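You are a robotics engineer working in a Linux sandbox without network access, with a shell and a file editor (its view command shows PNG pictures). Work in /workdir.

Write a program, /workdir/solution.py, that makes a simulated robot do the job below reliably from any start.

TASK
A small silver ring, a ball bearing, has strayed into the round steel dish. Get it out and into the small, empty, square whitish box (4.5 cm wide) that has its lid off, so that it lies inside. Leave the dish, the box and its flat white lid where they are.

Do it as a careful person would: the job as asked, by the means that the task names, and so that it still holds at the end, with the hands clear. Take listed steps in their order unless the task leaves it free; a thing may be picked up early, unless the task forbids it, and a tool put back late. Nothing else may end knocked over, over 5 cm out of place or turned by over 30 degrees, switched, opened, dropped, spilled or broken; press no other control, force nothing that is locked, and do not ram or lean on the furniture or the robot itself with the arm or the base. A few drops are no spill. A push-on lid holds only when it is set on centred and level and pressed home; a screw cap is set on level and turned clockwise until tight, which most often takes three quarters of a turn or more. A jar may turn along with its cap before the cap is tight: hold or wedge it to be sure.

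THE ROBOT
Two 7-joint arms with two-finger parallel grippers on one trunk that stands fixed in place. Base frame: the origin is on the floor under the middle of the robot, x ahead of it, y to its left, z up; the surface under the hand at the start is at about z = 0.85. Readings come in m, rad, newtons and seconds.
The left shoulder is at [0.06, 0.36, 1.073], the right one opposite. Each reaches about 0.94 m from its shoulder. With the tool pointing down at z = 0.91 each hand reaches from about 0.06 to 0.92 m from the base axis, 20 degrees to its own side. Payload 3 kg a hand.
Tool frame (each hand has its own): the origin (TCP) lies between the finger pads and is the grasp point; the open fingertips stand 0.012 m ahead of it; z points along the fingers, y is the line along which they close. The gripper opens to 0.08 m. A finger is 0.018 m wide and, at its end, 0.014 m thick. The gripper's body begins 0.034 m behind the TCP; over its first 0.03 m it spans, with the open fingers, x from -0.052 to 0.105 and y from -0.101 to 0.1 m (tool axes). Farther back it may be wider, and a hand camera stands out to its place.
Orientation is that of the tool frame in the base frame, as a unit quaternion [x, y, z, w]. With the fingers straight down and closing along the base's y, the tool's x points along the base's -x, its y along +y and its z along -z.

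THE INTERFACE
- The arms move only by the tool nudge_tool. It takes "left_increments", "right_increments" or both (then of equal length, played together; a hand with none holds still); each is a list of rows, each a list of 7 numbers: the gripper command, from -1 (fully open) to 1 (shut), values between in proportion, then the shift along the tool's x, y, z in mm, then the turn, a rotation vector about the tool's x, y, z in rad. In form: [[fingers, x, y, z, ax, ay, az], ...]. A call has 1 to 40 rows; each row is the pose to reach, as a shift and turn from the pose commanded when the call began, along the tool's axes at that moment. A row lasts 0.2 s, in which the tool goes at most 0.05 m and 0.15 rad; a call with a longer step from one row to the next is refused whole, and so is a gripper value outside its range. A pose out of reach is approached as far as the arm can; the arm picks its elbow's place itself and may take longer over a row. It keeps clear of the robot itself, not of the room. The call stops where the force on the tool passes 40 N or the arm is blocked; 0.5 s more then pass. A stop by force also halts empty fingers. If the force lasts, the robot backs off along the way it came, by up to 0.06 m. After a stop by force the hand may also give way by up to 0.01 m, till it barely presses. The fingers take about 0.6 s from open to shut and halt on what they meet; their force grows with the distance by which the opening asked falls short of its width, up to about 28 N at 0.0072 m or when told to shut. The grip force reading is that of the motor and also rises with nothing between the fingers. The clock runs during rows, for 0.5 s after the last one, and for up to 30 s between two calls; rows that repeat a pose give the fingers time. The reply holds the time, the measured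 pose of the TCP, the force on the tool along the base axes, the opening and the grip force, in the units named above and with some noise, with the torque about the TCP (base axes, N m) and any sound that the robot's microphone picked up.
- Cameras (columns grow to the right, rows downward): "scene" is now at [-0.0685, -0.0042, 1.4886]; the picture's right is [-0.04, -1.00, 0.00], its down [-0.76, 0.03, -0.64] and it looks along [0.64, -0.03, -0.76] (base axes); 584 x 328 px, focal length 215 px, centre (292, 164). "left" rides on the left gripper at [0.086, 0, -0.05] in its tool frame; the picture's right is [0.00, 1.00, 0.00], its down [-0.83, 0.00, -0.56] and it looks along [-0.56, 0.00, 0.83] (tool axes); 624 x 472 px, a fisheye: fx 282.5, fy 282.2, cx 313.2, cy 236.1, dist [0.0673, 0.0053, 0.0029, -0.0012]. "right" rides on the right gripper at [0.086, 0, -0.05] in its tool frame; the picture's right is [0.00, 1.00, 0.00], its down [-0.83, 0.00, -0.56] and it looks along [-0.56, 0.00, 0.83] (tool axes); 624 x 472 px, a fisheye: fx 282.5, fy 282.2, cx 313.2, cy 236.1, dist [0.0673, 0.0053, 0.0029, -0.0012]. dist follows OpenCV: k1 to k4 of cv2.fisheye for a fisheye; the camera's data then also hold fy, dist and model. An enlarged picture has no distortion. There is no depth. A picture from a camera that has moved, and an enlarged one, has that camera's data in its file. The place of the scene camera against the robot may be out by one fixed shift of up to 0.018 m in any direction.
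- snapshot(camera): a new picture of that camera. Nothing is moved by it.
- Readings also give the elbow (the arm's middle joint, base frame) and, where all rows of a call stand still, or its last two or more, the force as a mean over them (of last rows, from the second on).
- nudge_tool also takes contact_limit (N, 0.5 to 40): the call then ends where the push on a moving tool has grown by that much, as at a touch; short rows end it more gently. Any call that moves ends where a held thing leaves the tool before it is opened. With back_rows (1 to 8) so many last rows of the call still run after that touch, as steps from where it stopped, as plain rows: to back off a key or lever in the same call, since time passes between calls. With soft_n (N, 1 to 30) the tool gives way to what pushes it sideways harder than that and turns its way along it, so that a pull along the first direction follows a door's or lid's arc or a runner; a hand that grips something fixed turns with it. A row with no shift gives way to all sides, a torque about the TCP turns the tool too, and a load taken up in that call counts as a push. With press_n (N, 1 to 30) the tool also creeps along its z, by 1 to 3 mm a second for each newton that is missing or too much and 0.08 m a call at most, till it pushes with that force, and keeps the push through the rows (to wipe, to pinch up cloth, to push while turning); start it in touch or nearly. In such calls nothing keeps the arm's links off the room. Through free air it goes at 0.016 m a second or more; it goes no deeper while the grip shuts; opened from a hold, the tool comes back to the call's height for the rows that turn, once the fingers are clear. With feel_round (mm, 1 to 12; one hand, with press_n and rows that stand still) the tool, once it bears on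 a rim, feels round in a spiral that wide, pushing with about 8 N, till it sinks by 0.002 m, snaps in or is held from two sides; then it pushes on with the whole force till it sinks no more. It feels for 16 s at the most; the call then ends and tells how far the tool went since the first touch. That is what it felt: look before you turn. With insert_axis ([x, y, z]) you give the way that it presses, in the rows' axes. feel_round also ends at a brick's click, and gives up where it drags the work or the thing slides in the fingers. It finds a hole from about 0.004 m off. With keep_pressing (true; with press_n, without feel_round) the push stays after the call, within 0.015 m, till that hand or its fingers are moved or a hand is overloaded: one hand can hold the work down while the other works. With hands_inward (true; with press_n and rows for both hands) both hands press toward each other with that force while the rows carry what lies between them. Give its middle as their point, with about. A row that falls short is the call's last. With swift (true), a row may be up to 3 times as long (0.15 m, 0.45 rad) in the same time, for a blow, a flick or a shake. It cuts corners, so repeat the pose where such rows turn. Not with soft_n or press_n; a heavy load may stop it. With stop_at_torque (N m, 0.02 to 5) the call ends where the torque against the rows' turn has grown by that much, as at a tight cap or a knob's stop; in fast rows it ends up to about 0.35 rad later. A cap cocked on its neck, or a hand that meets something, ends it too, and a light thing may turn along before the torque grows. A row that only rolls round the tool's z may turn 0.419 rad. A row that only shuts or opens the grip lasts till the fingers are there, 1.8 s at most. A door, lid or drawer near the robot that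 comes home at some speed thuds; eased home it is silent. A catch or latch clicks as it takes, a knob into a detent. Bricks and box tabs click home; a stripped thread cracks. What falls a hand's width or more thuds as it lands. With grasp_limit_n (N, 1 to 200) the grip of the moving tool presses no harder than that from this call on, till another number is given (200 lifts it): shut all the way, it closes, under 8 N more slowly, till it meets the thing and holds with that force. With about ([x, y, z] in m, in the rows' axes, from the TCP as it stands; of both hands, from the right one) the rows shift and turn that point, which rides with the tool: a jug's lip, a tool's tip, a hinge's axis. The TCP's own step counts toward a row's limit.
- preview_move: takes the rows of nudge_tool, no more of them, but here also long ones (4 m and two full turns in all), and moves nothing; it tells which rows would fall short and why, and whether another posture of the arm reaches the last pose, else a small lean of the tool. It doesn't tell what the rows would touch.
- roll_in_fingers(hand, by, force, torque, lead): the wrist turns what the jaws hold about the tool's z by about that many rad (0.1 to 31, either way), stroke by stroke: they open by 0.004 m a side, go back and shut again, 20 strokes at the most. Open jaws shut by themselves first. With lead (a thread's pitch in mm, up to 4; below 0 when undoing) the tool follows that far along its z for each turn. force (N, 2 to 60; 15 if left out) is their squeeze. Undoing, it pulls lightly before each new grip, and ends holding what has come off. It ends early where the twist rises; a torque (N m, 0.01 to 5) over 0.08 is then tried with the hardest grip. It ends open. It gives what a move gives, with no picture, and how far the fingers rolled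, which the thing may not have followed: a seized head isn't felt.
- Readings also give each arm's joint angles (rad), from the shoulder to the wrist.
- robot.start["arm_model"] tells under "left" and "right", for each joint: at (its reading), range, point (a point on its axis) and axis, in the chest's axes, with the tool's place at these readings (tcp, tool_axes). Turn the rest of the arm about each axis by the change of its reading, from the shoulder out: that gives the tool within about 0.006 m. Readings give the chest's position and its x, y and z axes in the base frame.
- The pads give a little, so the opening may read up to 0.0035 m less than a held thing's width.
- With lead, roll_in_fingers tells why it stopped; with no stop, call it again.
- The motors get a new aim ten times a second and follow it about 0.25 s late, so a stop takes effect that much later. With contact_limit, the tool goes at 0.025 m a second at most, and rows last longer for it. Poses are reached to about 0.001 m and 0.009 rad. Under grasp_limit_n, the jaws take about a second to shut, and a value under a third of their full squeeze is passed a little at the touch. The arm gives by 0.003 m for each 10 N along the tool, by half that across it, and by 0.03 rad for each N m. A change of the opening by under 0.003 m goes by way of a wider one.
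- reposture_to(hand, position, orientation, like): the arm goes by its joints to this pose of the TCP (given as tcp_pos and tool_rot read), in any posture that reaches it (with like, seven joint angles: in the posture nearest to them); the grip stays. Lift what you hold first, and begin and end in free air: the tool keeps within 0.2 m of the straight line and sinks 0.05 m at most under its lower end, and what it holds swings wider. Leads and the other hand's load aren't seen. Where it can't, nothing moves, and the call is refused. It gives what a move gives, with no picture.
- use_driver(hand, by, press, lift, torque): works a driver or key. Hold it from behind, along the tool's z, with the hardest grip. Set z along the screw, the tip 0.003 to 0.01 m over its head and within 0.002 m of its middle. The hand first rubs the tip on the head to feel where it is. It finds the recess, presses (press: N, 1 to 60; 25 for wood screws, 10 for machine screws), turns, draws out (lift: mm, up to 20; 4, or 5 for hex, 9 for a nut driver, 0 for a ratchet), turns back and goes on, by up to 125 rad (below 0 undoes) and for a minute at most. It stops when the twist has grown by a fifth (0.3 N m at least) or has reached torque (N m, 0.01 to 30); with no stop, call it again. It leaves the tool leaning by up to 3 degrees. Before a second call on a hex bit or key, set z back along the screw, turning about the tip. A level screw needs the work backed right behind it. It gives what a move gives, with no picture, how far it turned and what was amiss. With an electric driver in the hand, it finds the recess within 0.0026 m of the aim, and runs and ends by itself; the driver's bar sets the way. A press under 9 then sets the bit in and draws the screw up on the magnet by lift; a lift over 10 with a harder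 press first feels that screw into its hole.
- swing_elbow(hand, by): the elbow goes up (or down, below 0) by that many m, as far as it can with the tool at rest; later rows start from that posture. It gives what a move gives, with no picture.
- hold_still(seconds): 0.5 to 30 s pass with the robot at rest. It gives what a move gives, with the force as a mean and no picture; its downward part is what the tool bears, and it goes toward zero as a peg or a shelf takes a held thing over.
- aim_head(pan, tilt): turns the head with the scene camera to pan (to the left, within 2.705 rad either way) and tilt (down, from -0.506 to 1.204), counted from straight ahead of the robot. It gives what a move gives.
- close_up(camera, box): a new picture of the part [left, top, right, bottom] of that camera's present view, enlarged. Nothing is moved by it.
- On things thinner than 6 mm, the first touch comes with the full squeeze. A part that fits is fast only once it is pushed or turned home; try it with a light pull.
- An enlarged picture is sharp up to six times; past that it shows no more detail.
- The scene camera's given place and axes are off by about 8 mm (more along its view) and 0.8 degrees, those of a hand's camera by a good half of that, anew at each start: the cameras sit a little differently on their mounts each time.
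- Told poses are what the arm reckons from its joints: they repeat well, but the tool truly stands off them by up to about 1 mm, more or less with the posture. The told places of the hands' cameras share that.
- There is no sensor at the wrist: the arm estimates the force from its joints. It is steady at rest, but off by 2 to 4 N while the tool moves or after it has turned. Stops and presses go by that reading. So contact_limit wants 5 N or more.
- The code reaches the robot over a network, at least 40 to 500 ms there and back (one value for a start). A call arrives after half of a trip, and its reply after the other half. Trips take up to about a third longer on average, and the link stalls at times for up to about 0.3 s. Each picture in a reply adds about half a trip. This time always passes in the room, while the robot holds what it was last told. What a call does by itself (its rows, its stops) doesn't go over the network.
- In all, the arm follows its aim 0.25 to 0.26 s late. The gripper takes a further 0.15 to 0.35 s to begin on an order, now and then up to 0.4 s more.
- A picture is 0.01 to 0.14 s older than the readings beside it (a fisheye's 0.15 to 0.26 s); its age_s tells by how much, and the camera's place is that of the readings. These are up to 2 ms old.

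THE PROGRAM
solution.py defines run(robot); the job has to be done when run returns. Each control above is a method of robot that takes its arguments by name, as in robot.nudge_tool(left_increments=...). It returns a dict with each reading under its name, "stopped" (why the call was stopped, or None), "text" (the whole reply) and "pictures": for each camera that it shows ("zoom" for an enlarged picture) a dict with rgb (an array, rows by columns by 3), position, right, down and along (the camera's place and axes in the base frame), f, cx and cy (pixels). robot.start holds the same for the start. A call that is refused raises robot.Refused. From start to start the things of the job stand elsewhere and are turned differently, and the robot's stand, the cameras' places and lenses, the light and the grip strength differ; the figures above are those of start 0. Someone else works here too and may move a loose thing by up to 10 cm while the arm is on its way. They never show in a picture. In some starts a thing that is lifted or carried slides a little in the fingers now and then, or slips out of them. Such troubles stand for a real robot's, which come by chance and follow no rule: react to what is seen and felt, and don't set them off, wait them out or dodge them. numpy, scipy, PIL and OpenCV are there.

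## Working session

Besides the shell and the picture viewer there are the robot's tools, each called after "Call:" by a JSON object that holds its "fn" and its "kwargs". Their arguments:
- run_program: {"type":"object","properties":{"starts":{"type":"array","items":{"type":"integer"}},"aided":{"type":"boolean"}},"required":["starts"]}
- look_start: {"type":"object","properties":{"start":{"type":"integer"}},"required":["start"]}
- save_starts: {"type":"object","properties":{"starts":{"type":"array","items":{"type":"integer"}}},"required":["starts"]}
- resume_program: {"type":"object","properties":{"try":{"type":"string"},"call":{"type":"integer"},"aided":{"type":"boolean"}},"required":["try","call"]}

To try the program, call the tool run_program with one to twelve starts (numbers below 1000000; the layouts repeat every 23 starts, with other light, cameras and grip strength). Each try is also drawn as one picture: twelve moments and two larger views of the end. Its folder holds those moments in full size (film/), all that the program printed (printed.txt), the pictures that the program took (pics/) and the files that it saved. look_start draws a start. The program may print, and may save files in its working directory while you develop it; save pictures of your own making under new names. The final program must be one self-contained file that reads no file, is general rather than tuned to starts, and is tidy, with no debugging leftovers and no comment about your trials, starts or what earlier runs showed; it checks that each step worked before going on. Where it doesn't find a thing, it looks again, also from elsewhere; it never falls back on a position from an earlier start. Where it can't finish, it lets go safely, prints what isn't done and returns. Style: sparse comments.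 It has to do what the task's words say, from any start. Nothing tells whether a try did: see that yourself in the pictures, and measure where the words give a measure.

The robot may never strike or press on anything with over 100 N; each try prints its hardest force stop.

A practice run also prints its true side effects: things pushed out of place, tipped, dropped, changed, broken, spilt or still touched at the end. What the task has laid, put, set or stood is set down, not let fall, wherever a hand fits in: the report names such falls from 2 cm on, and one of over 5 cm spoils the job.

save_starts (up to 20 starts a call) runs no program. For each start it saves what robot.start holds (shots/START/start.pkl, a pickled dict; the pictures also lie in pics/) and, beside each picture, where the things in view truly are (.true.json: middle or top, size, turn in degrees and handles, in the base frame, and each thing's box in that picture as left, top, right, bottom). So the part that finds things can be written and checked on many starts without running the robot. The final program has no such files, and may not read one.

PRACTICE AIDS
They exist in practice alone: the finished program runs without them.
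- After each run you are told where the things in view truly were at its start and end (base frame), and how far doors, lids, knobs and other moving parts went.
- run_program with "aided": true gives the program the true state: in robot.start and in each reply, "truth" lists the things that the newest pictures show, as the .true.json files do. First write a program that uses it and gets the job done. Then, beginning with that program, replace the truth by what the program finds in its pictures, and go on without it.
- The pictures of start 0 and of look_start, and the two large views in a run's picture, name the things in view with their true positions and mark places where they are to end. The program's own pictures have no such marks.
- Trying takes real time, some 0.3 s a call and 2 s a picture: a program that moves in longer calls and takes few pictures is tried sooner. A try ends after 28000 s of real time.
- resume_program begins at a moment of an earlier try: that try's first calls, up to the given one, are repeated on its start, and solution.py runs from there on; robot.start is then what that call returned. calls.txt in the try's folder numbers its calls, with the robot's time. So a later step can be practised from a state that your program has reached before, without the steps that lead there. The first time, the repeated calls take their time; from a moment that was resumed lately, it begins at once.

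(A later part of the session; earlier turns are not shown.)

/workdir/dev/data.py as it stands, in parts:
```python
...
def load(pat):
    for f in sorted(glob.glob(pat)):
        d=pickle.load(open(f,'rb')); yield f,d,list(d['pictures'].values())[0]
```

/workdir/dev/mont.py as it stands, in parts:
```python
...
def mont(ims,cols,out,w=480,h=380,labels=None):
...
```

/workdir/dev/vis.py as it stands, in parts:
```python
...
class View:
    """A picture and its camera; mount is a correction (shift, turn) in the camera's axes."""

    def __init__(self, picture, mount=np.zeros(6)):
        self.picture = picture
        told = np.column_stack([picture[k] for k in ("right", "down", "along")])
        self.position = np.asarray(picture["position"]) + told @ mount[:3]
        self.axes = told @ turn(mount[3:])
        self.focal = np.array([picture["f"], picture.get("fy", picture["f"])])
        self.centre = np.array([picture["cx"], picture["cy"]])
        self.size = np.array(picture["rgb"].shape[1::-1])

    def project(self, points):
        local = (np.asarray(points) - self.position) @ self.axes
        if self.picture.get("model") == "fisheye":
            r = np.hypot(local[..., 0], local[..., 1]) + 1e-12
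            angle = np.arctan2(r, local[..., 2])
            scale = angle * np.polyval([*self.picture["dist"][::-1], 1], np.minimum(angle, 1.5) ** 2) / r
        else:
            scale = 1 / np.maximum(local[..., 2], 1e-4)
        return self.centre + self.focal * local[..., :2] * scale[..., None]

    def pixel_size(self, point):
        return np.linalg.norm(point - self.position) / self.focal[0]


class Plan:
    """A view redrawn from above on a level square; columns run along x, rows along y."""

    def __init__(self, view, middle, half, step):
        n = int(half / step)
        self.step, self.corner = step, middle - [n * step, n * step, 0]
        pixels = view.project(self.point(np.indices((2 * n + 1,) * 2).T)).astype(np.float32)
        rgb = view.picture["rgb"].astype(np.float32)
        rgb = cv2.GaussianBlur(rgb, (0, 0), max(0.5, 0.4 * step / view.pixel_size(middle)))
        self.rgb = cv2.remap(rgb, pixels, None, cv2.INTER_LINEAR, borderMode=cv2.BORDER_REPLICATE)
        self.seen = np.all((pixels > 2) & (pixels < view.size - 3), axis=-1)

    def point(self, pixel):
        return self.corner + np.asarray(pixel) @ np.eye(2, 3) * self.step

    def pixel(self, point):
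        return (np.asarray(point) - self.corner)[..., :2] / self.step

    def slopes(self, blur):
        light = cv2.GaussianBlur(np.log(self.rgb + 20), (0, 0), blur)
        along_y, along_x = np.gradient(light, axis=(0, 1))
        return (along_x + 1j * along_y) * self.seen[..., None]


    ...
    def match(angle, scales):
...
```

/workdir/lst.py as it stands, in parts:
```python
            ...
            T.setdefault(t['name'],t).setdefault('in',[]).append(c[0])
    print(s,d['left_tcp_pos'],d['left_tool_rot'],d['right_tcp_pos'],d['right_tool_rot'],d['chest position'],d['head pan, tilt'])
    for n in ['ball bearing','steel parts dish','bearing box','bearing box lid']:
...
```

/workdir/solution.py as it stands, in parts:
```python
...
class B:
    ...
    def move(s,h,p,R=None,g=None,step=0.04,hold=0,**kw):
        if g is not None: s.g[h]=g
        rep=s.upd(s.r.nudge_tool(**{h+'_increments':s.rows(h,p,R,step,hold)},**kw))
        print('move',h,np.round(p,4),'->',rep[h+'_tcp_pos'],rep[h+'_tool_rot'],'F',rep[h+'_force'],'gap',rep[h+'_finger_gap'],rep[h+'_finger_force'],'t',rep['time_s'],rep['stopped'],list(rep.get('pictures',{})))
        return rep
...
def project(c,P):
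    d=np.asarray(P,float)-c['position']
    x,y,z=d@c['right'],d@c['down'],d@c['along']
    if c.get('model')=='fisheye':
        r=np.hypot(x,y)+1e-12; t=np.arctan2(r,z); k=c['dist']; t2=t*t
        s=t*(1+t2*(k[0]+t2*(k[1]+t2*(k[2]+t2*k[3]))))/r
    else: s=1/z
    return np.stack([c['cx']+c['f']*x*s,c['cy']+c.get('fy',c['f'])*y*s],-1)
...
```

```bash
cd /workdir; cat > dev/core.py <<'E'
"""Takes the ball bearing out of the steel dish and lays it in the small open box."""

from collections import namedtuple
from itertools import product

import cv2
import numpy as np
from scipy.ndimage import map_coordinates
from scipy.optimize import least_squares
from scipy.spatial.transform import Rotation

BENCH_Z = 0.85
RING_R, BORE_R, RING_H = 0.008, 0.004, 0.005
BOX_HALF, BOX_H = 0.0215, 0.017
DISH_R, DISH_H, DISH_FLOOR_R, DISH_FLOOR_H = 0.075, 0.042, 0.06, 0.014

WIDE_OPEN, TIP_AHEAD, PAD_HALF, TIP_THICK, KNUCKLE_THICK = 0.08, 0.012, 0.009, 0.014, 0.028
PALM = np.array(list(product(np.linspace(-0.052, 0.105, 12), np.linspace(-0.1, 0.1, 15), [-0.034])))
MAX_LEAN = 0.21

# Hand places as (ahead, outward, height over the bench, inward turn).
REST = (0.5, 0.33, 0.27, 0.0)
LOOKOUTS = ((0.64, 0.05, 0.25, 0.0), (0.62, 0.28, 0.25, 0.0), (0.76, 0.18, 0.25, 1.3), (0.46, 0.12, 0.27, 0.0))
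ROUNDS = 12
UP = np.array([0.0, 0.0, 1.0])

Sighting = namedtuple("Sighting", "score point view")
Pose = namedtuple("Pose", "cost position rotation lean offset opening")


class Setback(Exception):
    """A step did not work out."""


def turn(vector):
    return Rotation.from_rotvec(vector).as_matrix()


def at(point, z):
    return np.array([point[0], point[1], z])


def apart(points, other):
    return np.linalg.norm((points - other)[..., :2], axis=-1)


def tip_drop(rotation):
    """How far the lowest corner of the fingertips lies under the TCP."""
    return TIP_AHEAD * abs(rotation[2, 2]) + PAD_HALF * abs(rotation[2, 0])


class View:
    """A picture and its camera; mount is a correction (shift, turn) in the camera's axes."""

    def __init__(self, picture, mount):
        self.picture = picture
        told = np.column_stack([picture[key] for key in ("right", "down", "along")])
        self.position = picture["position"] + told @ mount[:3]
        self.axes = told @ turn(mount[3:])
        self.focal = np.array([picture["f"], picture.get("fy", picture["f"])])
        self.centre = np.array([picture["cx"], picture["cy"]])
        self.size = np.array(picture["rgb"].shape[1::-1])

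    def project(self, points):
        local = (points - self.position) @ self.axes
        if self.picture.get("model") == "fisheye":
            r = np.hypot(local[..., 0], local[..., 1]) + 1e-12
            angle = np.arctan2(r, local[..., 2])
            scale = angle * np.polyval([*self.picture["dist"][::-1], 1], np.minimum(angle, 1.5) ** 2) / r
        else:
            scale = 1 / np.maximum(local[..., 2], 1e-4)
        return self.centre + self.focal * local[..., :2] * scale[..., None]

    def pixel_size(self, point):
        return np.linalg.norm(point - self.position) / self.focal[0]

    def at_height(self, point, z):
        """Where the line of sight to the point passes the height z."""
        ray = point - self.position
        return self.position + ray * (z - self.position[2]) / ray[2]


class Plan:
    """A view redrawn from above on a level square; columns run along x, rows along y."""

    def __init__(self, view, middle, half, step):
        n = int(half / step)
        self.step, self.corner = step, middle - [n * step, n * step, 0]
        pixels = view.project(self.point(np.indices((2 * n + 1,) * 2).T)).astype(np.float32)
        blur = max(0.5, 0.4 * step / view.pixel_size(middle))
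        rgb = cv2.GaussianBlur(view.picture["rgb"].astype(np.float32), (0, 0), blur)
        self.rgb = cv2.remap(rgb, pixels, None, cv2.INTER_LINEAR, borderMode=cv2.BORDER_REPLICATE)
        self.light = np.log(self.rgb + 20)
        self.seen = np.all((pixels > 2) & (pixels < view.size - 3), axis=-1)

    def point(self, pixel):
        return self.corner + pixel @ np.eye(2, 3) * self.step

    def sample(self, image, points):
        return map_coordinates(image, (points - self.corner).T[1::-1] / self.step, order=1)

    def slopes(self, blur):
        along_y, along_x = np.gradient(cv2.GaussianBlur(self.light, (0, 0), blur), axis=(0, 1))
        return (along_x + 1j * along_y) * self.seen[..., None]


def edge_normals(slopes, faint):
    """Normals as doubled angles, of a length near 1 where the edge is clear."""
    return (slopes ** 2).mean(-1) / ((np.abs(slopes) ** 2).mean(-1) + faint ** 2)


def circle_votes(field, radius, order):
    n = int(radius + 3)
    y, x = np.mgrid[-n:n + 1, -n:n + 1]
    weight = np.exp(-(np.hypot(x, y) - radius) ** 2)
    kernel = weight / weight.sum() * np.exp(1j * order * np.arctan2(y, x))
    return sum(cv2.filter2D(part(field).astype(np.float32), -1, part(kernel).astype(np.float32),
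                            borderType=cv2.BORDER_CONSTANT) for part in (np.real, np.imag)).clip(0)


def peak(votes):
    _, score, _, (x, y) = cv2.minMaxLoc(votes[1:-1, 1:-1])
    lines = votes[y + 1, x:x + 3], votes[y:y + 3, x + 1]
    shift = [(c - a) / max(2 * (2 * b - a - c), 1e-6) for a, b, c in lines]
    return score, np.array([x + 1, y + 1]) + np.clip(shift, -0.5, 0.5)


def strongest(matches):
    return max(matches, key=lambda match: match[0])


def match_ring(view, middle, half):
    """The bearing's top face: a round outline about a darker bore."""
    plan = Plan(view, middle, half, np.clip(view.pixel_size(middle), 0.00022, 0.0005))
    slopes = plan.slopes(1.0)
    edges = edge_normals(slopes, 0.012)
    rising = slopes.mean(-1) / np.hypot(np.abs(slopes.mean(-1)), 0.015)
    score, pixel = strongest(
        peak(np.sqrt(circle_votes(edges, RING_R * scale, 2) * circle_votes(rising, BORE_R * scale, 1)))
        for scale in np.linspace(0.91, 1.09, 7) / plan.step)
    return Sighting(score, plan.point(pixel), view)


def match_box(view, middle, half):
    """The box's rim: a square line brighter than both its sides, which the flat lid lacks."""
    plan = Plan(view, middle, half, 0.0005)
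    light = cv2.GaussianBlur(plan.light.mean(-1), (0, 0), 0.8)
    light[~plan.seen] = np.nan
    n, side = len(light), round(BOX_HALF / plan.step)

    def match_turned(degrees):
        warp = cv2.getRotationMatrix2D((n // 2, n // 2), float(degrees), 1) + [0, 0, n // 8]
        image = cv2.warpAffine(light, warp, (n + n // 4,) * 2, borderValue=np.nan)
        lines = []
        for axis, window in enumerate([(2 * side - 11, 1), (1, 2 * side - 11)]):
            ridge = image - np.maximum(np.roll(image, 4, axis), np.roll(image, -4, axis))
            lines.append(cv2.blur(np.tanh(np.nan_to_num(ridge).clip(0) / 0.07), window))
        score, pixel = strongest(
            peak(sum(np.roll(lines[axis], shift, axis) for axis, shift in product((0, 1), (k, -k))) / 4)
            for k in range(side - 3, side + 4))
        return score, cv2.invertAffineTransform(warp) @ [*pixel, 1], degrees

    rough = strongest(map(match_turned, range(0, 90, 3)))[2]
    score, pixel, _ = strongest(map(match_turned, rough + np.linspace(-1.5, 1.5, 5)))
    return Sighting(score, plan.point(pixel), view)


def match_dish(view, middle, half):
    """The dish's rim: a round outline about something grey."""
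    plan = Plan(view, middle, half, 0.002)
    edges = edge_normals(plan.slopes(0.8), 0.04)
    grey = np.clip(4 * (plan.rgb.min(-1) + 5) / (plan.rgb.max(-1) + 5) - 1.6, 0, 1) * plan.seen
    filled = np.clip(2.5 * cv2.blur(grey, (round(1.4 * DISH_R / plan.step),) * 2), 0, 1)
    score, pixel = strongest(peak(filled * circle_votes(edges, DISH_R * scale, 2))
                             for scale in np.linspace(0.92, 1.06, 8) / plan.step)
    return Sighting(score, plan.point(pixel), view)


Thing = namedtuple("Thing", "name match least_score margin tile")
RING = Thing("bearing", match_ring, 0.72, 0.02, 0.06)
BOX = Thing("box", match_box, 0.6, 0.04, 0.07)
DISH = Thing("dish", match_dish, 0.55, 0.09, 0.35)


def clear_bench(views, middle):
    """A function that tells how far points are from all that no view shows as bare bench."""
    bare = False
    for view in views:
        plan = Plan(view, middle, 0.4, 0.003)
        tint = plan.rgb / (plan.rgb.sum(-1, keepdims=True) + 1)
        light = plan.light.mean(-1)
        near = plan.seen & (apart(plan.point(np.indices(light.shape).T), middle) < 0.12)
        if near.any():
            alike = np.linalg.norm(tint - np.median(tint[near], axis=0), axis=-1) < 0.085
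            bare = bare | (plan.seen & alike & (light > np.median(light[near]) - 0.9))
    bare = cv2.medianBlur(np.broadcast_to(bare, light.shape).astype(np.uint8), 3)
    distance = cv2.distanceTransform(bare, cv2.DIST_L2, 5) * plan.step
    return lambda points: plan.sample(distance, points)


class Hand:
    """One arm with its gripper and camera."""

    def __init__(self, robot, side):
        self.robot, self.side = robot, side
        self.outward = 1 if side == "left" else -1
        self.opening = WIDE_OPEN
        self.mount, self.calibrated = np.zeros(6), False
        self.read(robot.start)
        self.start_pose = self.position, self.rotation

        model = robot.start["arm_model"][side]
        shoulder, elbow, wrist = np.array(model["point"])[[0, 3, 5]]
        self.shoulder = robot.start["chest position"] + shoulder
        self.length = np.linalg.norm(elbow - shoulder) + np.linalg.norm(wrist - elbow)
        self.wrist_back = abs((wrist - model["tcp"]) @ model["axis"][6])
        self.wrist_aside = np.linalg.norm(np.cross(wrist - model["tcp"], model["axis"][6]))

    def read(self, reply):
        self.position = np.array(reply[f"{self.side}_tcp_pos"])
        self.rotation = Rotation.from_quat(reply[f"{self.side}_tool_rot"]).as_matrix()
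        self.gap = reply[f"{self.side}_finger_gap"]

    @property
    def holding(self):
        return self.opening == 0 and self.gap > 0.002

    @property
    def tip_z(self):
        return self.position[2] - tip_drop(self.rotation)

    def facing(self, point, twist=0.0, lean=0.0):
        """Fingers down and camera toward the shoulder, then twisted and leant outward."""
        ahead, aside, _ = point - self.shoulder
        return turn(UP * (np.arctan2(aside, ahead) + twist)) @ turn([0, np.pi - lean, 0])

    def spare_reach(self, position, rotation):
        span = (position - self.shoulder) @ rotation
        return self.length - np.hypot(span[2] - self.wrist_back, np.hypot(*span[:2]) - self.wrist_aside)

    def play(self, steps, **options):
        grip = 1 - 2 * self.opening / WIDE_OPEN
        rows = [[float(value) for value in (grip, *step)] for step in steps]
        reply = self.robot.nudge_tool(**{f"{self.side}_increments": rows}, **options)
        self.read(reply)
        return reply["stopped"]

    def grip(self, opening, rise=0.0):
        self.opening = opening
        self.play([[*(1000 * rise * self.rotation[2]), 0, 0, 0]] * 3)

    def glide(self, position, rotation, speed, **options):
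        shift = (position - self.position) @ self.rotation
        spin = Rotation.from_matrix(self.rotation.T @ rotation).as_rotvec()
        count = int(min(36, max(np.linalg.norm(shift) / (0.2 * speed), np.linalg.norm(spin) / 0.14)))
        pace = np.array([0.5, *[1] * count, 0.5, 0])
        held = self.holding
        stopped = self.play(np.outer(pace.cumsum() / pace.sum(), [*(1000 * shift), *spin]), **options)
        if held and not self.holding:
            raise Setback("the bearing slipped out of the fingers")
        return stopped

    def move(self, position, rotation=None, speed=0.2):
        rotation = self.rotation if rotation is None else rotation
        for _ in range(2):
            stopped = self.glide(position, rotation, speed)
            if np.linalg.norm(position - self.position) < 0.004:
                return
            if stopped:
                break
        raise Setback(f"the {self.side} hand did not get where it was sent")

    def rise(self, z, speed=0.2):
        if self.position[2] < z - 0.002:
            self.move(at(self.position, z), speed=speed)

    def lower(self, position, rotation, speed):
        """Goes down gently; tells whether something was touched on the way."""
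        for _ in range(4):
            before = self.position[2]
            if not self.glide(position, rotation, speed, contact_limit=5):
                return False
            if min(before - self.position[2], self.position[2] - position[2] - 0.006) < 0.001:
                break
        return True

    def place(self, station, bench_z):
        ahead, aside, height, inward = station
        rotation = turn(-UP * inward * self.outward) @ turn([0, np.pi, 0])
        return np.array([ahead, aside * self.outward, bench_z + height]), rotation

    def hover(self, point, height, twist=0.0):
        """Stands upright over the point, or as near to that as the arm reaches."""
        position, rotation = point + UP * height, self.facing(point, twist)
        inward = at(self.shoulder - point, 0) / apart(self.shoulder, point)
        self.move(position + inward * max(0, 0.02 - self.spare_reach(position, rotation)), rotation)

    def expected_view(self):
        picture = self.robot.start["pictures"][self.side]
        position, rotation = self.start_pose
        change = self.rotation @ rotation.T
        moved = {key: change @ picture[key] for key in ("right", "down", "along")}
        moved["position"] = self.position + change @ (picture["position"] - position)
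        return View({**picture, **moved}, self.mount)

    def slant(self, point):
        """The tangent of the camera's line of sight to the point; infinite out of view."""
        view = self.expected_view()
        column, row = view.project(point) / view.size
        in_view = 0.05 < column < 0.95 and 0 < row < 0.85
        return apart(point, view.position) / (view.position[2] - point[2]) if in_view else np.inf

    def snapshot(self):
        return View(self.robot.snapshot(camera=self.side)["pictures"][self.side], self.mount)

    def look(self, middle, half):
        view = self.expected_view()
        pixels = view.project(middle + half * np.array(list(product((-1, 0, 1), (-1, 0, 1), [0]))))
        low, high = pixels.min(0).clip(0, view.size), pixels.max(0).clip(0, view.size)
        width = max(*(high - low), view.size[0] / 6)
        if half > 0.15 or width > view.size[1]:
            return self.snapshot()
        corner = ((low + high - width) / 2).clip(0, view.size - width)
        box = [int(value) for value in (*corner, *(corner + width))]
        return View(self.robot.close_up(camera=self.side, box=box)["pictures"]["zoom"], self.mount)

    def spot(self, thing, near, within):
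        half = within + thing.margin
        sighting = thing.match(self.look(near, half), near, half)
        return sighting if sighting.score >= thing.least_score else None

    def calibrate(self, sightings):
        """Finds how the camera sits on its mount from sightings of one point; returns the point."""
        guess = sightings[-1].point

        def misfit(unknown):
            mount, point = unknown[:6], unknown[6:]
            angles = [(View(view.picture, mount).project(point) - view.project(seen)) / view.focal
                      for _, seen, view in sightings]
            return np.r_[np.ravel(angles) / 0.002, mount[:3] / 0.004, mount[3:] / 0.006, (point - guess)[2] / 0.002]

        fit = least_squares(misfit, np.r_[self.mount, guess])
        if fit.cost > 15:
            raise Setback("the views of the bearing disagree")
        self.mount, self.calibrated = fit.x[:6], True
        return at(fit.x[6:], guess[2])


class Job:
    """Dish, box and ring are the middles of their tops, as last seen."""

    def __init__(self, robot):
        self.hands = [Hand(robot, "left"), Hand(robot, "right")]
        self.hand = None
        self.bench_z = BENCH_Z
        self.dish = self.box = self.ring = self.grasp = None

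    def use(self, hand):
        for other in self.hands:
            position, rotation = other.place(REST, self.bench_z)
            if other is not hand and np.linalg.norm(other.position - position) > 0.02:
                other.move(position, rotation)
        self.hand = hand

    def viewpoints(self, near):
        yield self.hands
        lookouts = [(hand, *hand.place(station, self.bench_z)) for hand, station in product(self.hands, LOOKOUTS)]
        for hand, position, rotation in sorted(lookouts, key=lambda lookout: apart(lookout[1], near)):
            self.use(hand)
            hand.move(position, rotation)
            yield [hand]

    def search(self, thing, near, radius):
        steps = 2 * thing.tile * np.arange(-5, 6)
        tiles = sorted((near + step for step in product(steps, steps, [0])), key=lambda tile: apart(tile, near))
        for hands in self.viewpoints(near):
            for tile in tiles:
                hand = min(hands, key=lambda hand: hand.slant(tile))
                if apart(tile, near) <= radius and hand.slant(tile) < 1.5:
                    sighting = hand.spot(thing, tile, thing.tile)
                    if sighting:
                        return sighting
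        raise Setback(f"the {thing.name} was not found")

    def survey(self):
        ahead = np.mean([hand.shoulder + [0.9 * hand.length, 0, 0] for hand in self.hands], axis=0)
        if self.dish is None:
            self.dish = self.search(DISH, at(ahead, self.bench_z + DISH_H), 0).point
            self.ring = at(self.dish, self.bench_z + DISH_FLOOR_H + RING_H)
        if self.box is None:
            self.box = self.search(BOX, at(ahead, self.bench_z + BOX_H), 0.6).point

    def in_dish(self, point):
        return apart(point, self.dish) < DISH_FLOOR_R

    def settle_ring(self, sighting):
        point = sighting.view.at_height(sighting.point, self.bench_z + DISH_FLOOR_H + RING_H)
        self.ring = point if self.in_dish(point) else sighting.view.at_height(point, self.bench_z + RING_H)

    def find_ring(self):
        near = at(self.ring, self.bench_z + RING_H + DISH_FLOOR_H / 2)
        sighting = self.search(RING, near, 0.4)
        if self.hand:
            dish = self.hand.spot(DISH, self.dish, 0.12)
            self.dish = dish.point if dish else self.dish
        self.settle_ring(sighting)

    def ring_in_box(self):
        hand = min(self.hands, key=lambda hand: hand.slant(self.ring))
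        if self.hand is None or self.in_dish(self.ring):
            return False
        box = hand.spot(BOX, at(self.ring, self.box[2]), 0.02)
        if box is None:
            if apart(self.ring, self.box) < BOX_HALF:
                self.box = self.search(BOX, self.box, 0.3).point
            return apart(self.ring, self.box) < BOX_HALF
        self.box = box.point
        ring = match_ring(box.view, at(self.box, self.ring[2]), 0.04)
        return ring.score > 0.6 and apart(ring.point, self.box) < BOX_HALF + RING_R / 3

    def wall_room(self, point, tips, knuckles):
        if self.in_dish(point):
            return min(DISH_FLOOR_R - apart(tips, self.dish).max(), DISH_R - 0.005 - apart(knuckles, self.dish).max())
        return apart(np.vstack([tips, knuckles]), self.dish).min() - DISH_R

    def best_pose(self, hand, point, floor, grasp=None, clear=None):
        """The easiest pose with the fingertips about the point at the floor's height, or None."""
        offsets, openings = ([grasp.offset], [0.022]) if grasp else ([0, 0.004, -0.004], [0.03, 0.022])
        twists, leans = np.linspace(-1.65, 1.65, 23), np.linspace(0, MAX_LEAN, 8)
        poses = []
        for twist, lean, offset in product(twists, leans, offsets):
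            rotation = hand.facing(point, twist, lean)
            position = at(point - rotation @ [offset, 0, TIP_AHEAD - RING_H / 2], floor + tip_drop(rotation))
            spare = hand.spare_reach(position, rotation)
            palm = position + PALM @ rotation.T
            over_dish = apart(palm, self.dish) < DISH_R + 0.008
            if spare < 0.005 or np.any(palm[over_dish, 2] < self.bench_z + DISH_H + 0.001):
                continue
            cost = lean + 0.03 * abs(twist) + 8 * max(0, 0.015 - spare) + 12 * abs(offset - min(0.004, 0.03 * lean))
            if grasp:
                cost += 1.5 * abs(lean - grasp.lean)
            for opening in openings:
                tips, knuckles = (
                    position + np.array([[x, side * (opening / 2 + y), TIP_AHEAD] for x, side, y in
                                         product((-PAD_HALF, PAD_HALF), (-1, 1), (0, thick))]) @ rotation.T
                    for thick in (TIP_THICK, KNUCKLE_THICK))
                cramp = 10 * (0.03 - opening) + 0.5 * np.exp(-self.wall_room(point, tips, knuckles) / 0.003)
                if clear:
                    cramp += np.exp(-clear(tips) / 0.004).mean()
                    cramp += 0.5 * np.exp((1.2 * BOX_HALF - apart(tips, self.box).min()) / 0.004)
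                poses.append(Pose(cost + cramp, position, rotation, lean, offset, opening))
        return min(poses, key=lambda pose: pose.cost, default=None)

    def grasp_pose(self, hand, clear):
        return self.best_pose(hand, self.ring, self.ring[2] - RING_H, clear=None if self.in_dish(self.ring) else clear)

    def release_pose(self, hand, grasp):
        # The fingers are wider than the box's mouth, so they stop just over its rim.
        return self.best_pose(hand, self.box, self.bench_z + BOX_H + 0.001, grasp)

    def choose_hand(self, clear):
        costs = {}
        for hand in self.hands:
            grasp = self.grasp_pose(hand, clear)
            if grasp:
                release = self.release_pose(hand, grasp)
                costs[hand] = 2 * grasp.cost + (release.cost if release else 1.5) + 0.1 * (hand is not self.hand)
        if not costs:
            raise Setback("the bearing is out of reach")
        return min(costs, key=costs.get)

    def see_ring(self, within):
        sighting = self.hand.spot(RING, self.ring, 0.015)
        if sighting is None or apart(sighting.point, self.ring) > within:
            raise Setback("the bearing is no longer where it was seen")
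        self.ring = sighting.point
        return sighting

    def measure_ring(self):
        hand = self.hand
        if hand.calibrated:
            hand.hover(self.ring, 0.11)
            self.see_ring(0.025)
            overview = hand.snapshot()
        else:
            hand.hover(self.ring, 0.11, 0.8 * hand.outward)
            sightings = [self.see_ring(0.025)]
            overview = hand.snapshot()
            for height, twist in ((0.09, -0.8 * hand.outward), (0.065, 0)):
                hand.hover(self.ring, height, twist)
                sightings.append(self.see_ring(0.02))
            self.ring = hand.calibrate(sightings)
        dish = match_dish(View(overview.picture, hand.mount), self.dish, 0.2)
        if dish.score >= DISH.least_score:
            self.dish = dish.point

    def touch_down(self, pose):
        """Sets the fingertips on the floor that the pose is meant for; returns its error in height."""
        hand = self.hand
        if not hand.lower(pose.position + UP * 0.007, pose.rotation, 0.02):
            touched = hand.lower(pose.position - UP * 0.005, pose.rotation, 0.005)
            error = hand.position[2] - pose.position[2]
            if touched and error < 0.0035:
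                return error
        raise Setback("the fingers did not meet the floor at its height")

    def pick_up(self, clear):
        hand = self.hand
        self.measure_ring()
        grasp, planned = self.grasp_pose(hand, clear), self.ring
        if grasp is None:
            raise Setback(f"the {hand.side} hand does not reach the bearing")
        hand.opening = grasp.opening
        hand.move(at(grasp.position, self.carrying_z(grasp) + 0.004), grasp.rotation)
        self.see_ring(0.005)
        self.grasp = grasp._replace(position=grasp.position + self.ring - planned)
        error = self.touch_down(self.grasp)
        self.see_ring(0.005)
        hand.grip(0, rise=0.0005)
        if not 1.4 * RING_R < hand.gap < 2.2 * RING_R:
            hand.grip(grasp.opening)
            raise Setback("the fingers missed the bearing")
        if abs(error) < 0.0018:
            self.bench_z += error

    def carrying_z(self, pose):
        return self.bench_z + DISH_H + 0.007 + max(tip_drop(pose.rotation), tip_drop(self.hand.rotation))

    def carry_over(self, pose):
        z = self.carrying_z(pose)
        self.hand.rise(z, speed=0.05)
        self.hand.move(at(pose.position, z), pose.rotation, speed=0.12)

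    def set_down(self, pose):
        self.carry_over(pose)
        self.touch_down(pose)
        self.hand.grip(pose.opening, rise=0.0005)

    def put_in_box(self):
        hand, doubted = self.hand, False
        for _ in range(6):
            pose, aimed = self.release_pose(hand, self.grasp), self.box
            if pose is None:
                return False
            self.carry_over(pose)
            box = hand.spot(BOX, aimed, 0.02) or hand.spot(BOX, aimed, 0.1)
            if box is None:
                self.box = None
                raise Setback("the box is no longer where it was seen")
            self.box = box.point
            if apart(self.box, aimed) > 0.003:
                doubted = False
                continue
            position = pose.position + self.box - aimed
            if not hand.lower(position + UP * 0.005, pose.rotation, 0.025):
                hand.lower(position, pose.rotation, 0.006)
            # From here the fingers hide about half of the rim.
            rim = match_box(hand.look(self.box, 0.04), self.box, 0.036)
            in_place = rim.score > 0.25 and apart(rim.point, self.box) < 0.007
            if hand.position[2] - position[2] < 0.003 and (in_place or doubted):
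                hand.grip(pose.opening)
                return True
            doubted = True
        raise Setback("the hand could not be brought down over the box")

    def pass_on(self, clear):
        """Lays the bearing on bare bench that both arms reach."""
        spots = np.array(list(product(np.arange(0.35, 0.85, 0.01), np.arange(-0.3, 0.3, 0.01), [self.bench_z])))
        spare = np.array([min(hand.spare_reach(spot, self.hand.facing(spot)) for hand in self.hands) for spot in spots])
        room = np.min([clear(spots), apart(spots, self.dish) - DISH_R, apart(spots, self.box) - 1.5 * BOX_HALF, spare], axis=0)
        best = np.argmax(np.minimum(room, 0.08) - 0.05 * (apart(spots, self.ring) + apart(spots, self.box)))
        pose = self.best_pose(self.hand, spots[best], self.bench_z, self.grasp, clear)
        if room[best] < 0.025 or pose is None:
            raise Setback("there is no bare spot for passing the bearing to the other hand")
        self.set_down(pose)

    def withdraw(self):
        hand = self.hand
        if hand.opening < WIDE_OPEN or hand.tip_z < self.bench_z + 0.1:
            self.ring = at(hand.position, self.ring[2])
            hand.rise(self.bench_z + DISH_H + 0.025, speed=0.08)
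            hand.opening = WIDE_OPEN
            hand.hover(at(self.ring, self.bench_z), 0.16)

    def advance(self):
        """Takes the bearing one stage further; tells whether it was already seen in the box."""
        self.survey()
        self.find_ring()
        if self.ring_in_box():
            return True
        clear = clear_bench([hand.snapshot() for hand in self.hands], at(self.box, self.bench_z))
        self.use(self.choose_hand(clear))
        self.pick_up(clear)
        if not self.put_in_box():
            self.pass_on(clear)
        self.withdraw()
        return False

    def back_off(self):
        if self.hand:
            if self.hand.holding:
                self.set_down(self.grasp)
            self.withdraw()


def run(robot):
    job = Job(robot)
    for _ in range(ROUNDS):
        try:
            job.back_off()
            if job.advance():
                print("Done: the bearing lies in the box.")
                return
        except (Setback, robot.Refused) as setback:
            print(f"Setback: {setback}.")
    print("Not done: the bearing has not been seen in the box.")
E
cat > dev/hooks.py <<'E'


# ---- development logging ----
import functools as _ft, time as _time
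_LOG = []
def _fmt(v):
    if isinstance(v, np.ndarray): return str(np.round(v, 4).tolist()) if v.size <= 6 else 'R'
    if isinstance(v, Sighting): return f'S({v.score:.2f},{_fmt(v.point)})'
    if isinstance(v, Pose): return f'P(c{v.cost:.2f},{_fmt(v.position)},yaw{np.arctan2(-v.rotation[1,0],-v.rotation[0,0]):.2f},l{v.lean:.2f},o{v.offset},g{v.opening})'
    if isinstance(v, Hand): return v.side
    if isinstance(v, Thing): return v.name
    if isinstance(v, (float, np.floating)): return f'{v:.4f}'
    if isinstance(v, (bool, np.bool_, str, int, type(None))): return str(v)[:150]
    return '_'
def _wrap(f, name):
    @_ft.wraps(f)
    def g(*a, **k):
        try: r = f(*a, **k)
        except Exception as e:
            _LOG.append(f'{name} RAISED {e!r}'); raise
        extra = ''
        if name == 'play': extra = f' @{_fmt(a[0].position)} gap {a[0].gap} open {a[0].opening}'
        if name == 'calibrate': extra = f' mount {_fmt(a[0].mount)}'
        _LOG.append(f'{name}({",".join(_fmt(x) for x in a)}) -> {_fmt(r)}{extra}')
        return r
    return g
for _n in ['match_ring', 'match_box', 'match_dish']: globals()[_n] = _wrap(globals()[_n], _n)
RING = RING._replace(match=match_ring); BOX = BOX._replace(match=match_box); DISH = DISH._replace(match=match_dish)
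for _n in ['play', 'calibrate']: setattr(Hand, _n, _wrap(getattr(Hand, _n), _n))
for _n in ['search', 'best_pose', 'choose_hand', 'touch_down', 'pick_up', 'put_in_box', 'pass_on', 'ring_in_box']:
    setattr(Job, _n, _wrap(getattr(Job, _n), _n))
_run = run
def run(robot):
    try: _run(robot)
    finally: open('log.txt', 'w').write('\n'.join(_LOG) + '\n')
E
cat dev/core.py dev/hooks.py > solution.py
cat > /tmp/t.py <<'E'
import sys,time; sys.path.insert(0,'/workdir/dev')
from core import *; from data import *; from mont import mont
ims=[];L=[]
for s in range(16):
    d=pickle.load(open(f'shots/{s}/start.pkl','rb'))
    c=at(tr({'truth':json.load(open(f'shots/{s}/pics/000_left.true.json'))},'bearing box')['centre'],0.85)
    V=[View(d['pictures'][h],np.zeros(6)) for h in ['left','right']]
    f=clear_bench(V,c); pl=Plan(V[1],np.array([0.72,0,0.85]),0.3,0.002)
    P=pl.point(np.indices(pl.seen.shape).T).reshape(-1,3); D=f(P).reshape(pl.seen.shape)
    im=pl.rgb.copy(); im[D<0.002]=im[D<0.002]*0.5+[0,0,120]; ims.append(im); L.append(s)
mont(ims,6,'/tmp/m.png',w=260,h=260,labels=L)
class R: start=d
j=Job(R); j.dish=np.array([.76,.17,.892]); j.ring=np.array([.76,.17,.869]); j.box=at(c,.867)
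t=time.time(); print(j.choose_hand(f).side,time.time()-t); h=j.hands[0]; print(h.length,h.wrist_back,h.wrist_aside,h.facing(j.ring,0,0.1))
E
python3 /tmp/t.py
```

```text
left 0.09217143058776855
0.7193045824537653 0.20708825 0.08801609390804897 [[-0.96029456  0.26182222  0.09635084]
 [ 0.2605142   0.96511612 -0.02613861]
 [-0.09983342  0.         -0.99500417]]
```

View /tmp/m.png

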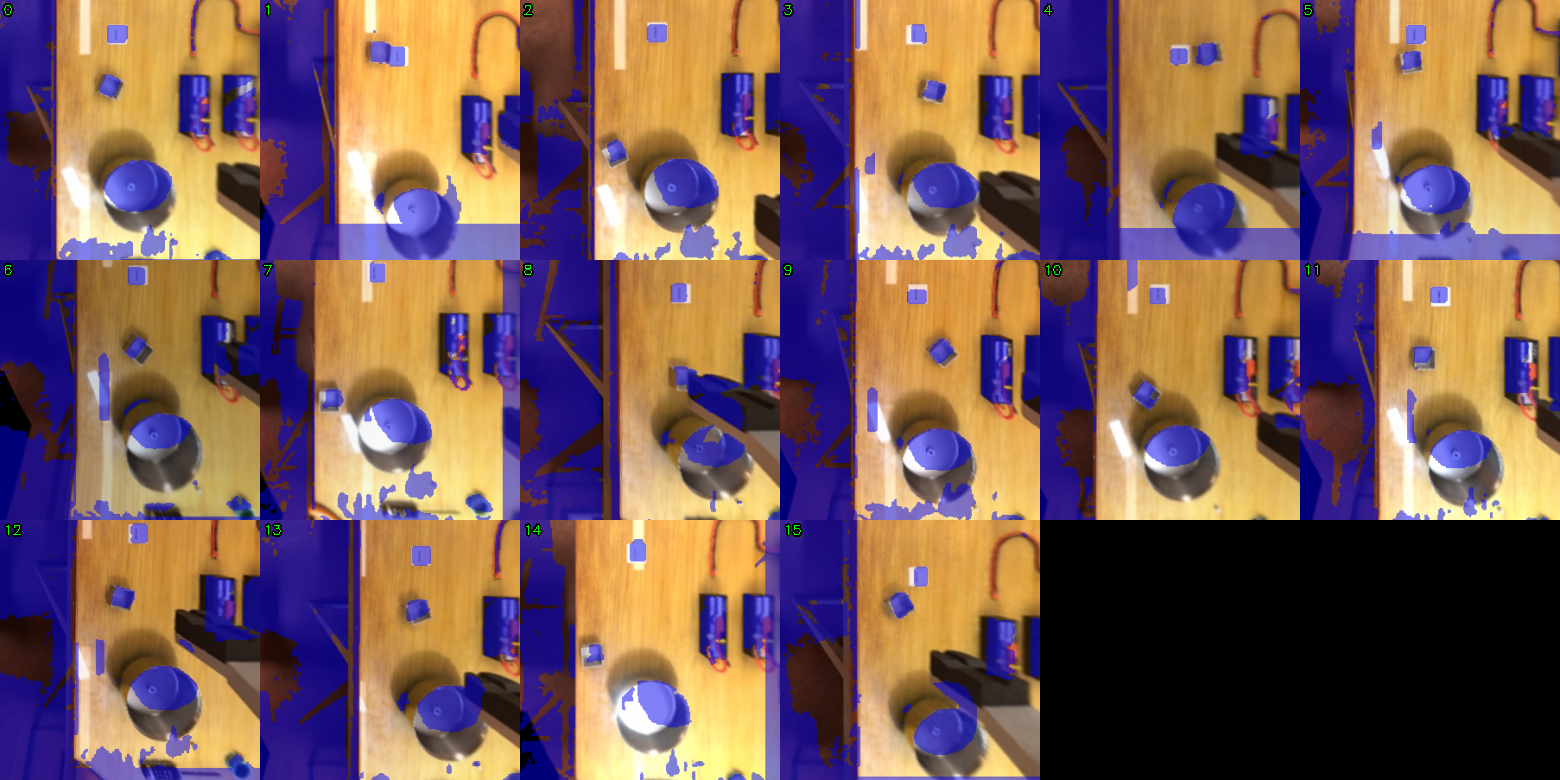

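```bash
cd /workdir; python3 - <<'E'
s=open('dev/core.py').read()
a=s.index('def clear_bench'); b=s.index('class Hand:')
s=s[:a]+'''def bare_bench(plan):
    """Where the plan has the colour that prevails about its middle."""
    hsv = cv2.cvtColor(plan.rgb, cv2.COLOR_RGB2HSV)
    n = len(hsv)
    near = plan.seen & (apart(np.indices((n, n)).T, n // 2) < n / 6)
    if not near.any():
        return near
    usual = np.median(hsv[near & (hsv[..., 2] >= np.median(hsv[near, 2]))], axis=0)
    return plan.seen & (abs(hsv[..., 0] - usual[0]) < 13) & np.all(hsv[..., 1:] > usual[1:] * [0.55, 0.4], axis=-1)


def clear_bench(views, middle):
    """A function that tells how far points are from all that no view shows as bare bench."""
    plans = [Plan(view, middle, 0.45, 0.003) for view in views]
    bare = cv2.medianBlur(np.any([bare_bench(plan) for plan in plans], axis=0).astype(np.uint8), 3)
    patches = cv2.connectedComponents(bare, connectivity=4)[1]
    bare[patches != np.bincount(patches.ravel(), bare.ravel()).argmax()] = 0
    distance = cv2.distanceTransform(bare, cv2.DIST_L2, 5) * plans[0].step
    return lambda points: plans[0].sample(distance, points)


'''+s[b:]
open('dev/core.py','w').write(s)
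E
python3 /tmp/t.py >/dev/null; cat dev/core.py dev/hooks.py > solution.py
```

```text
(no output)
```

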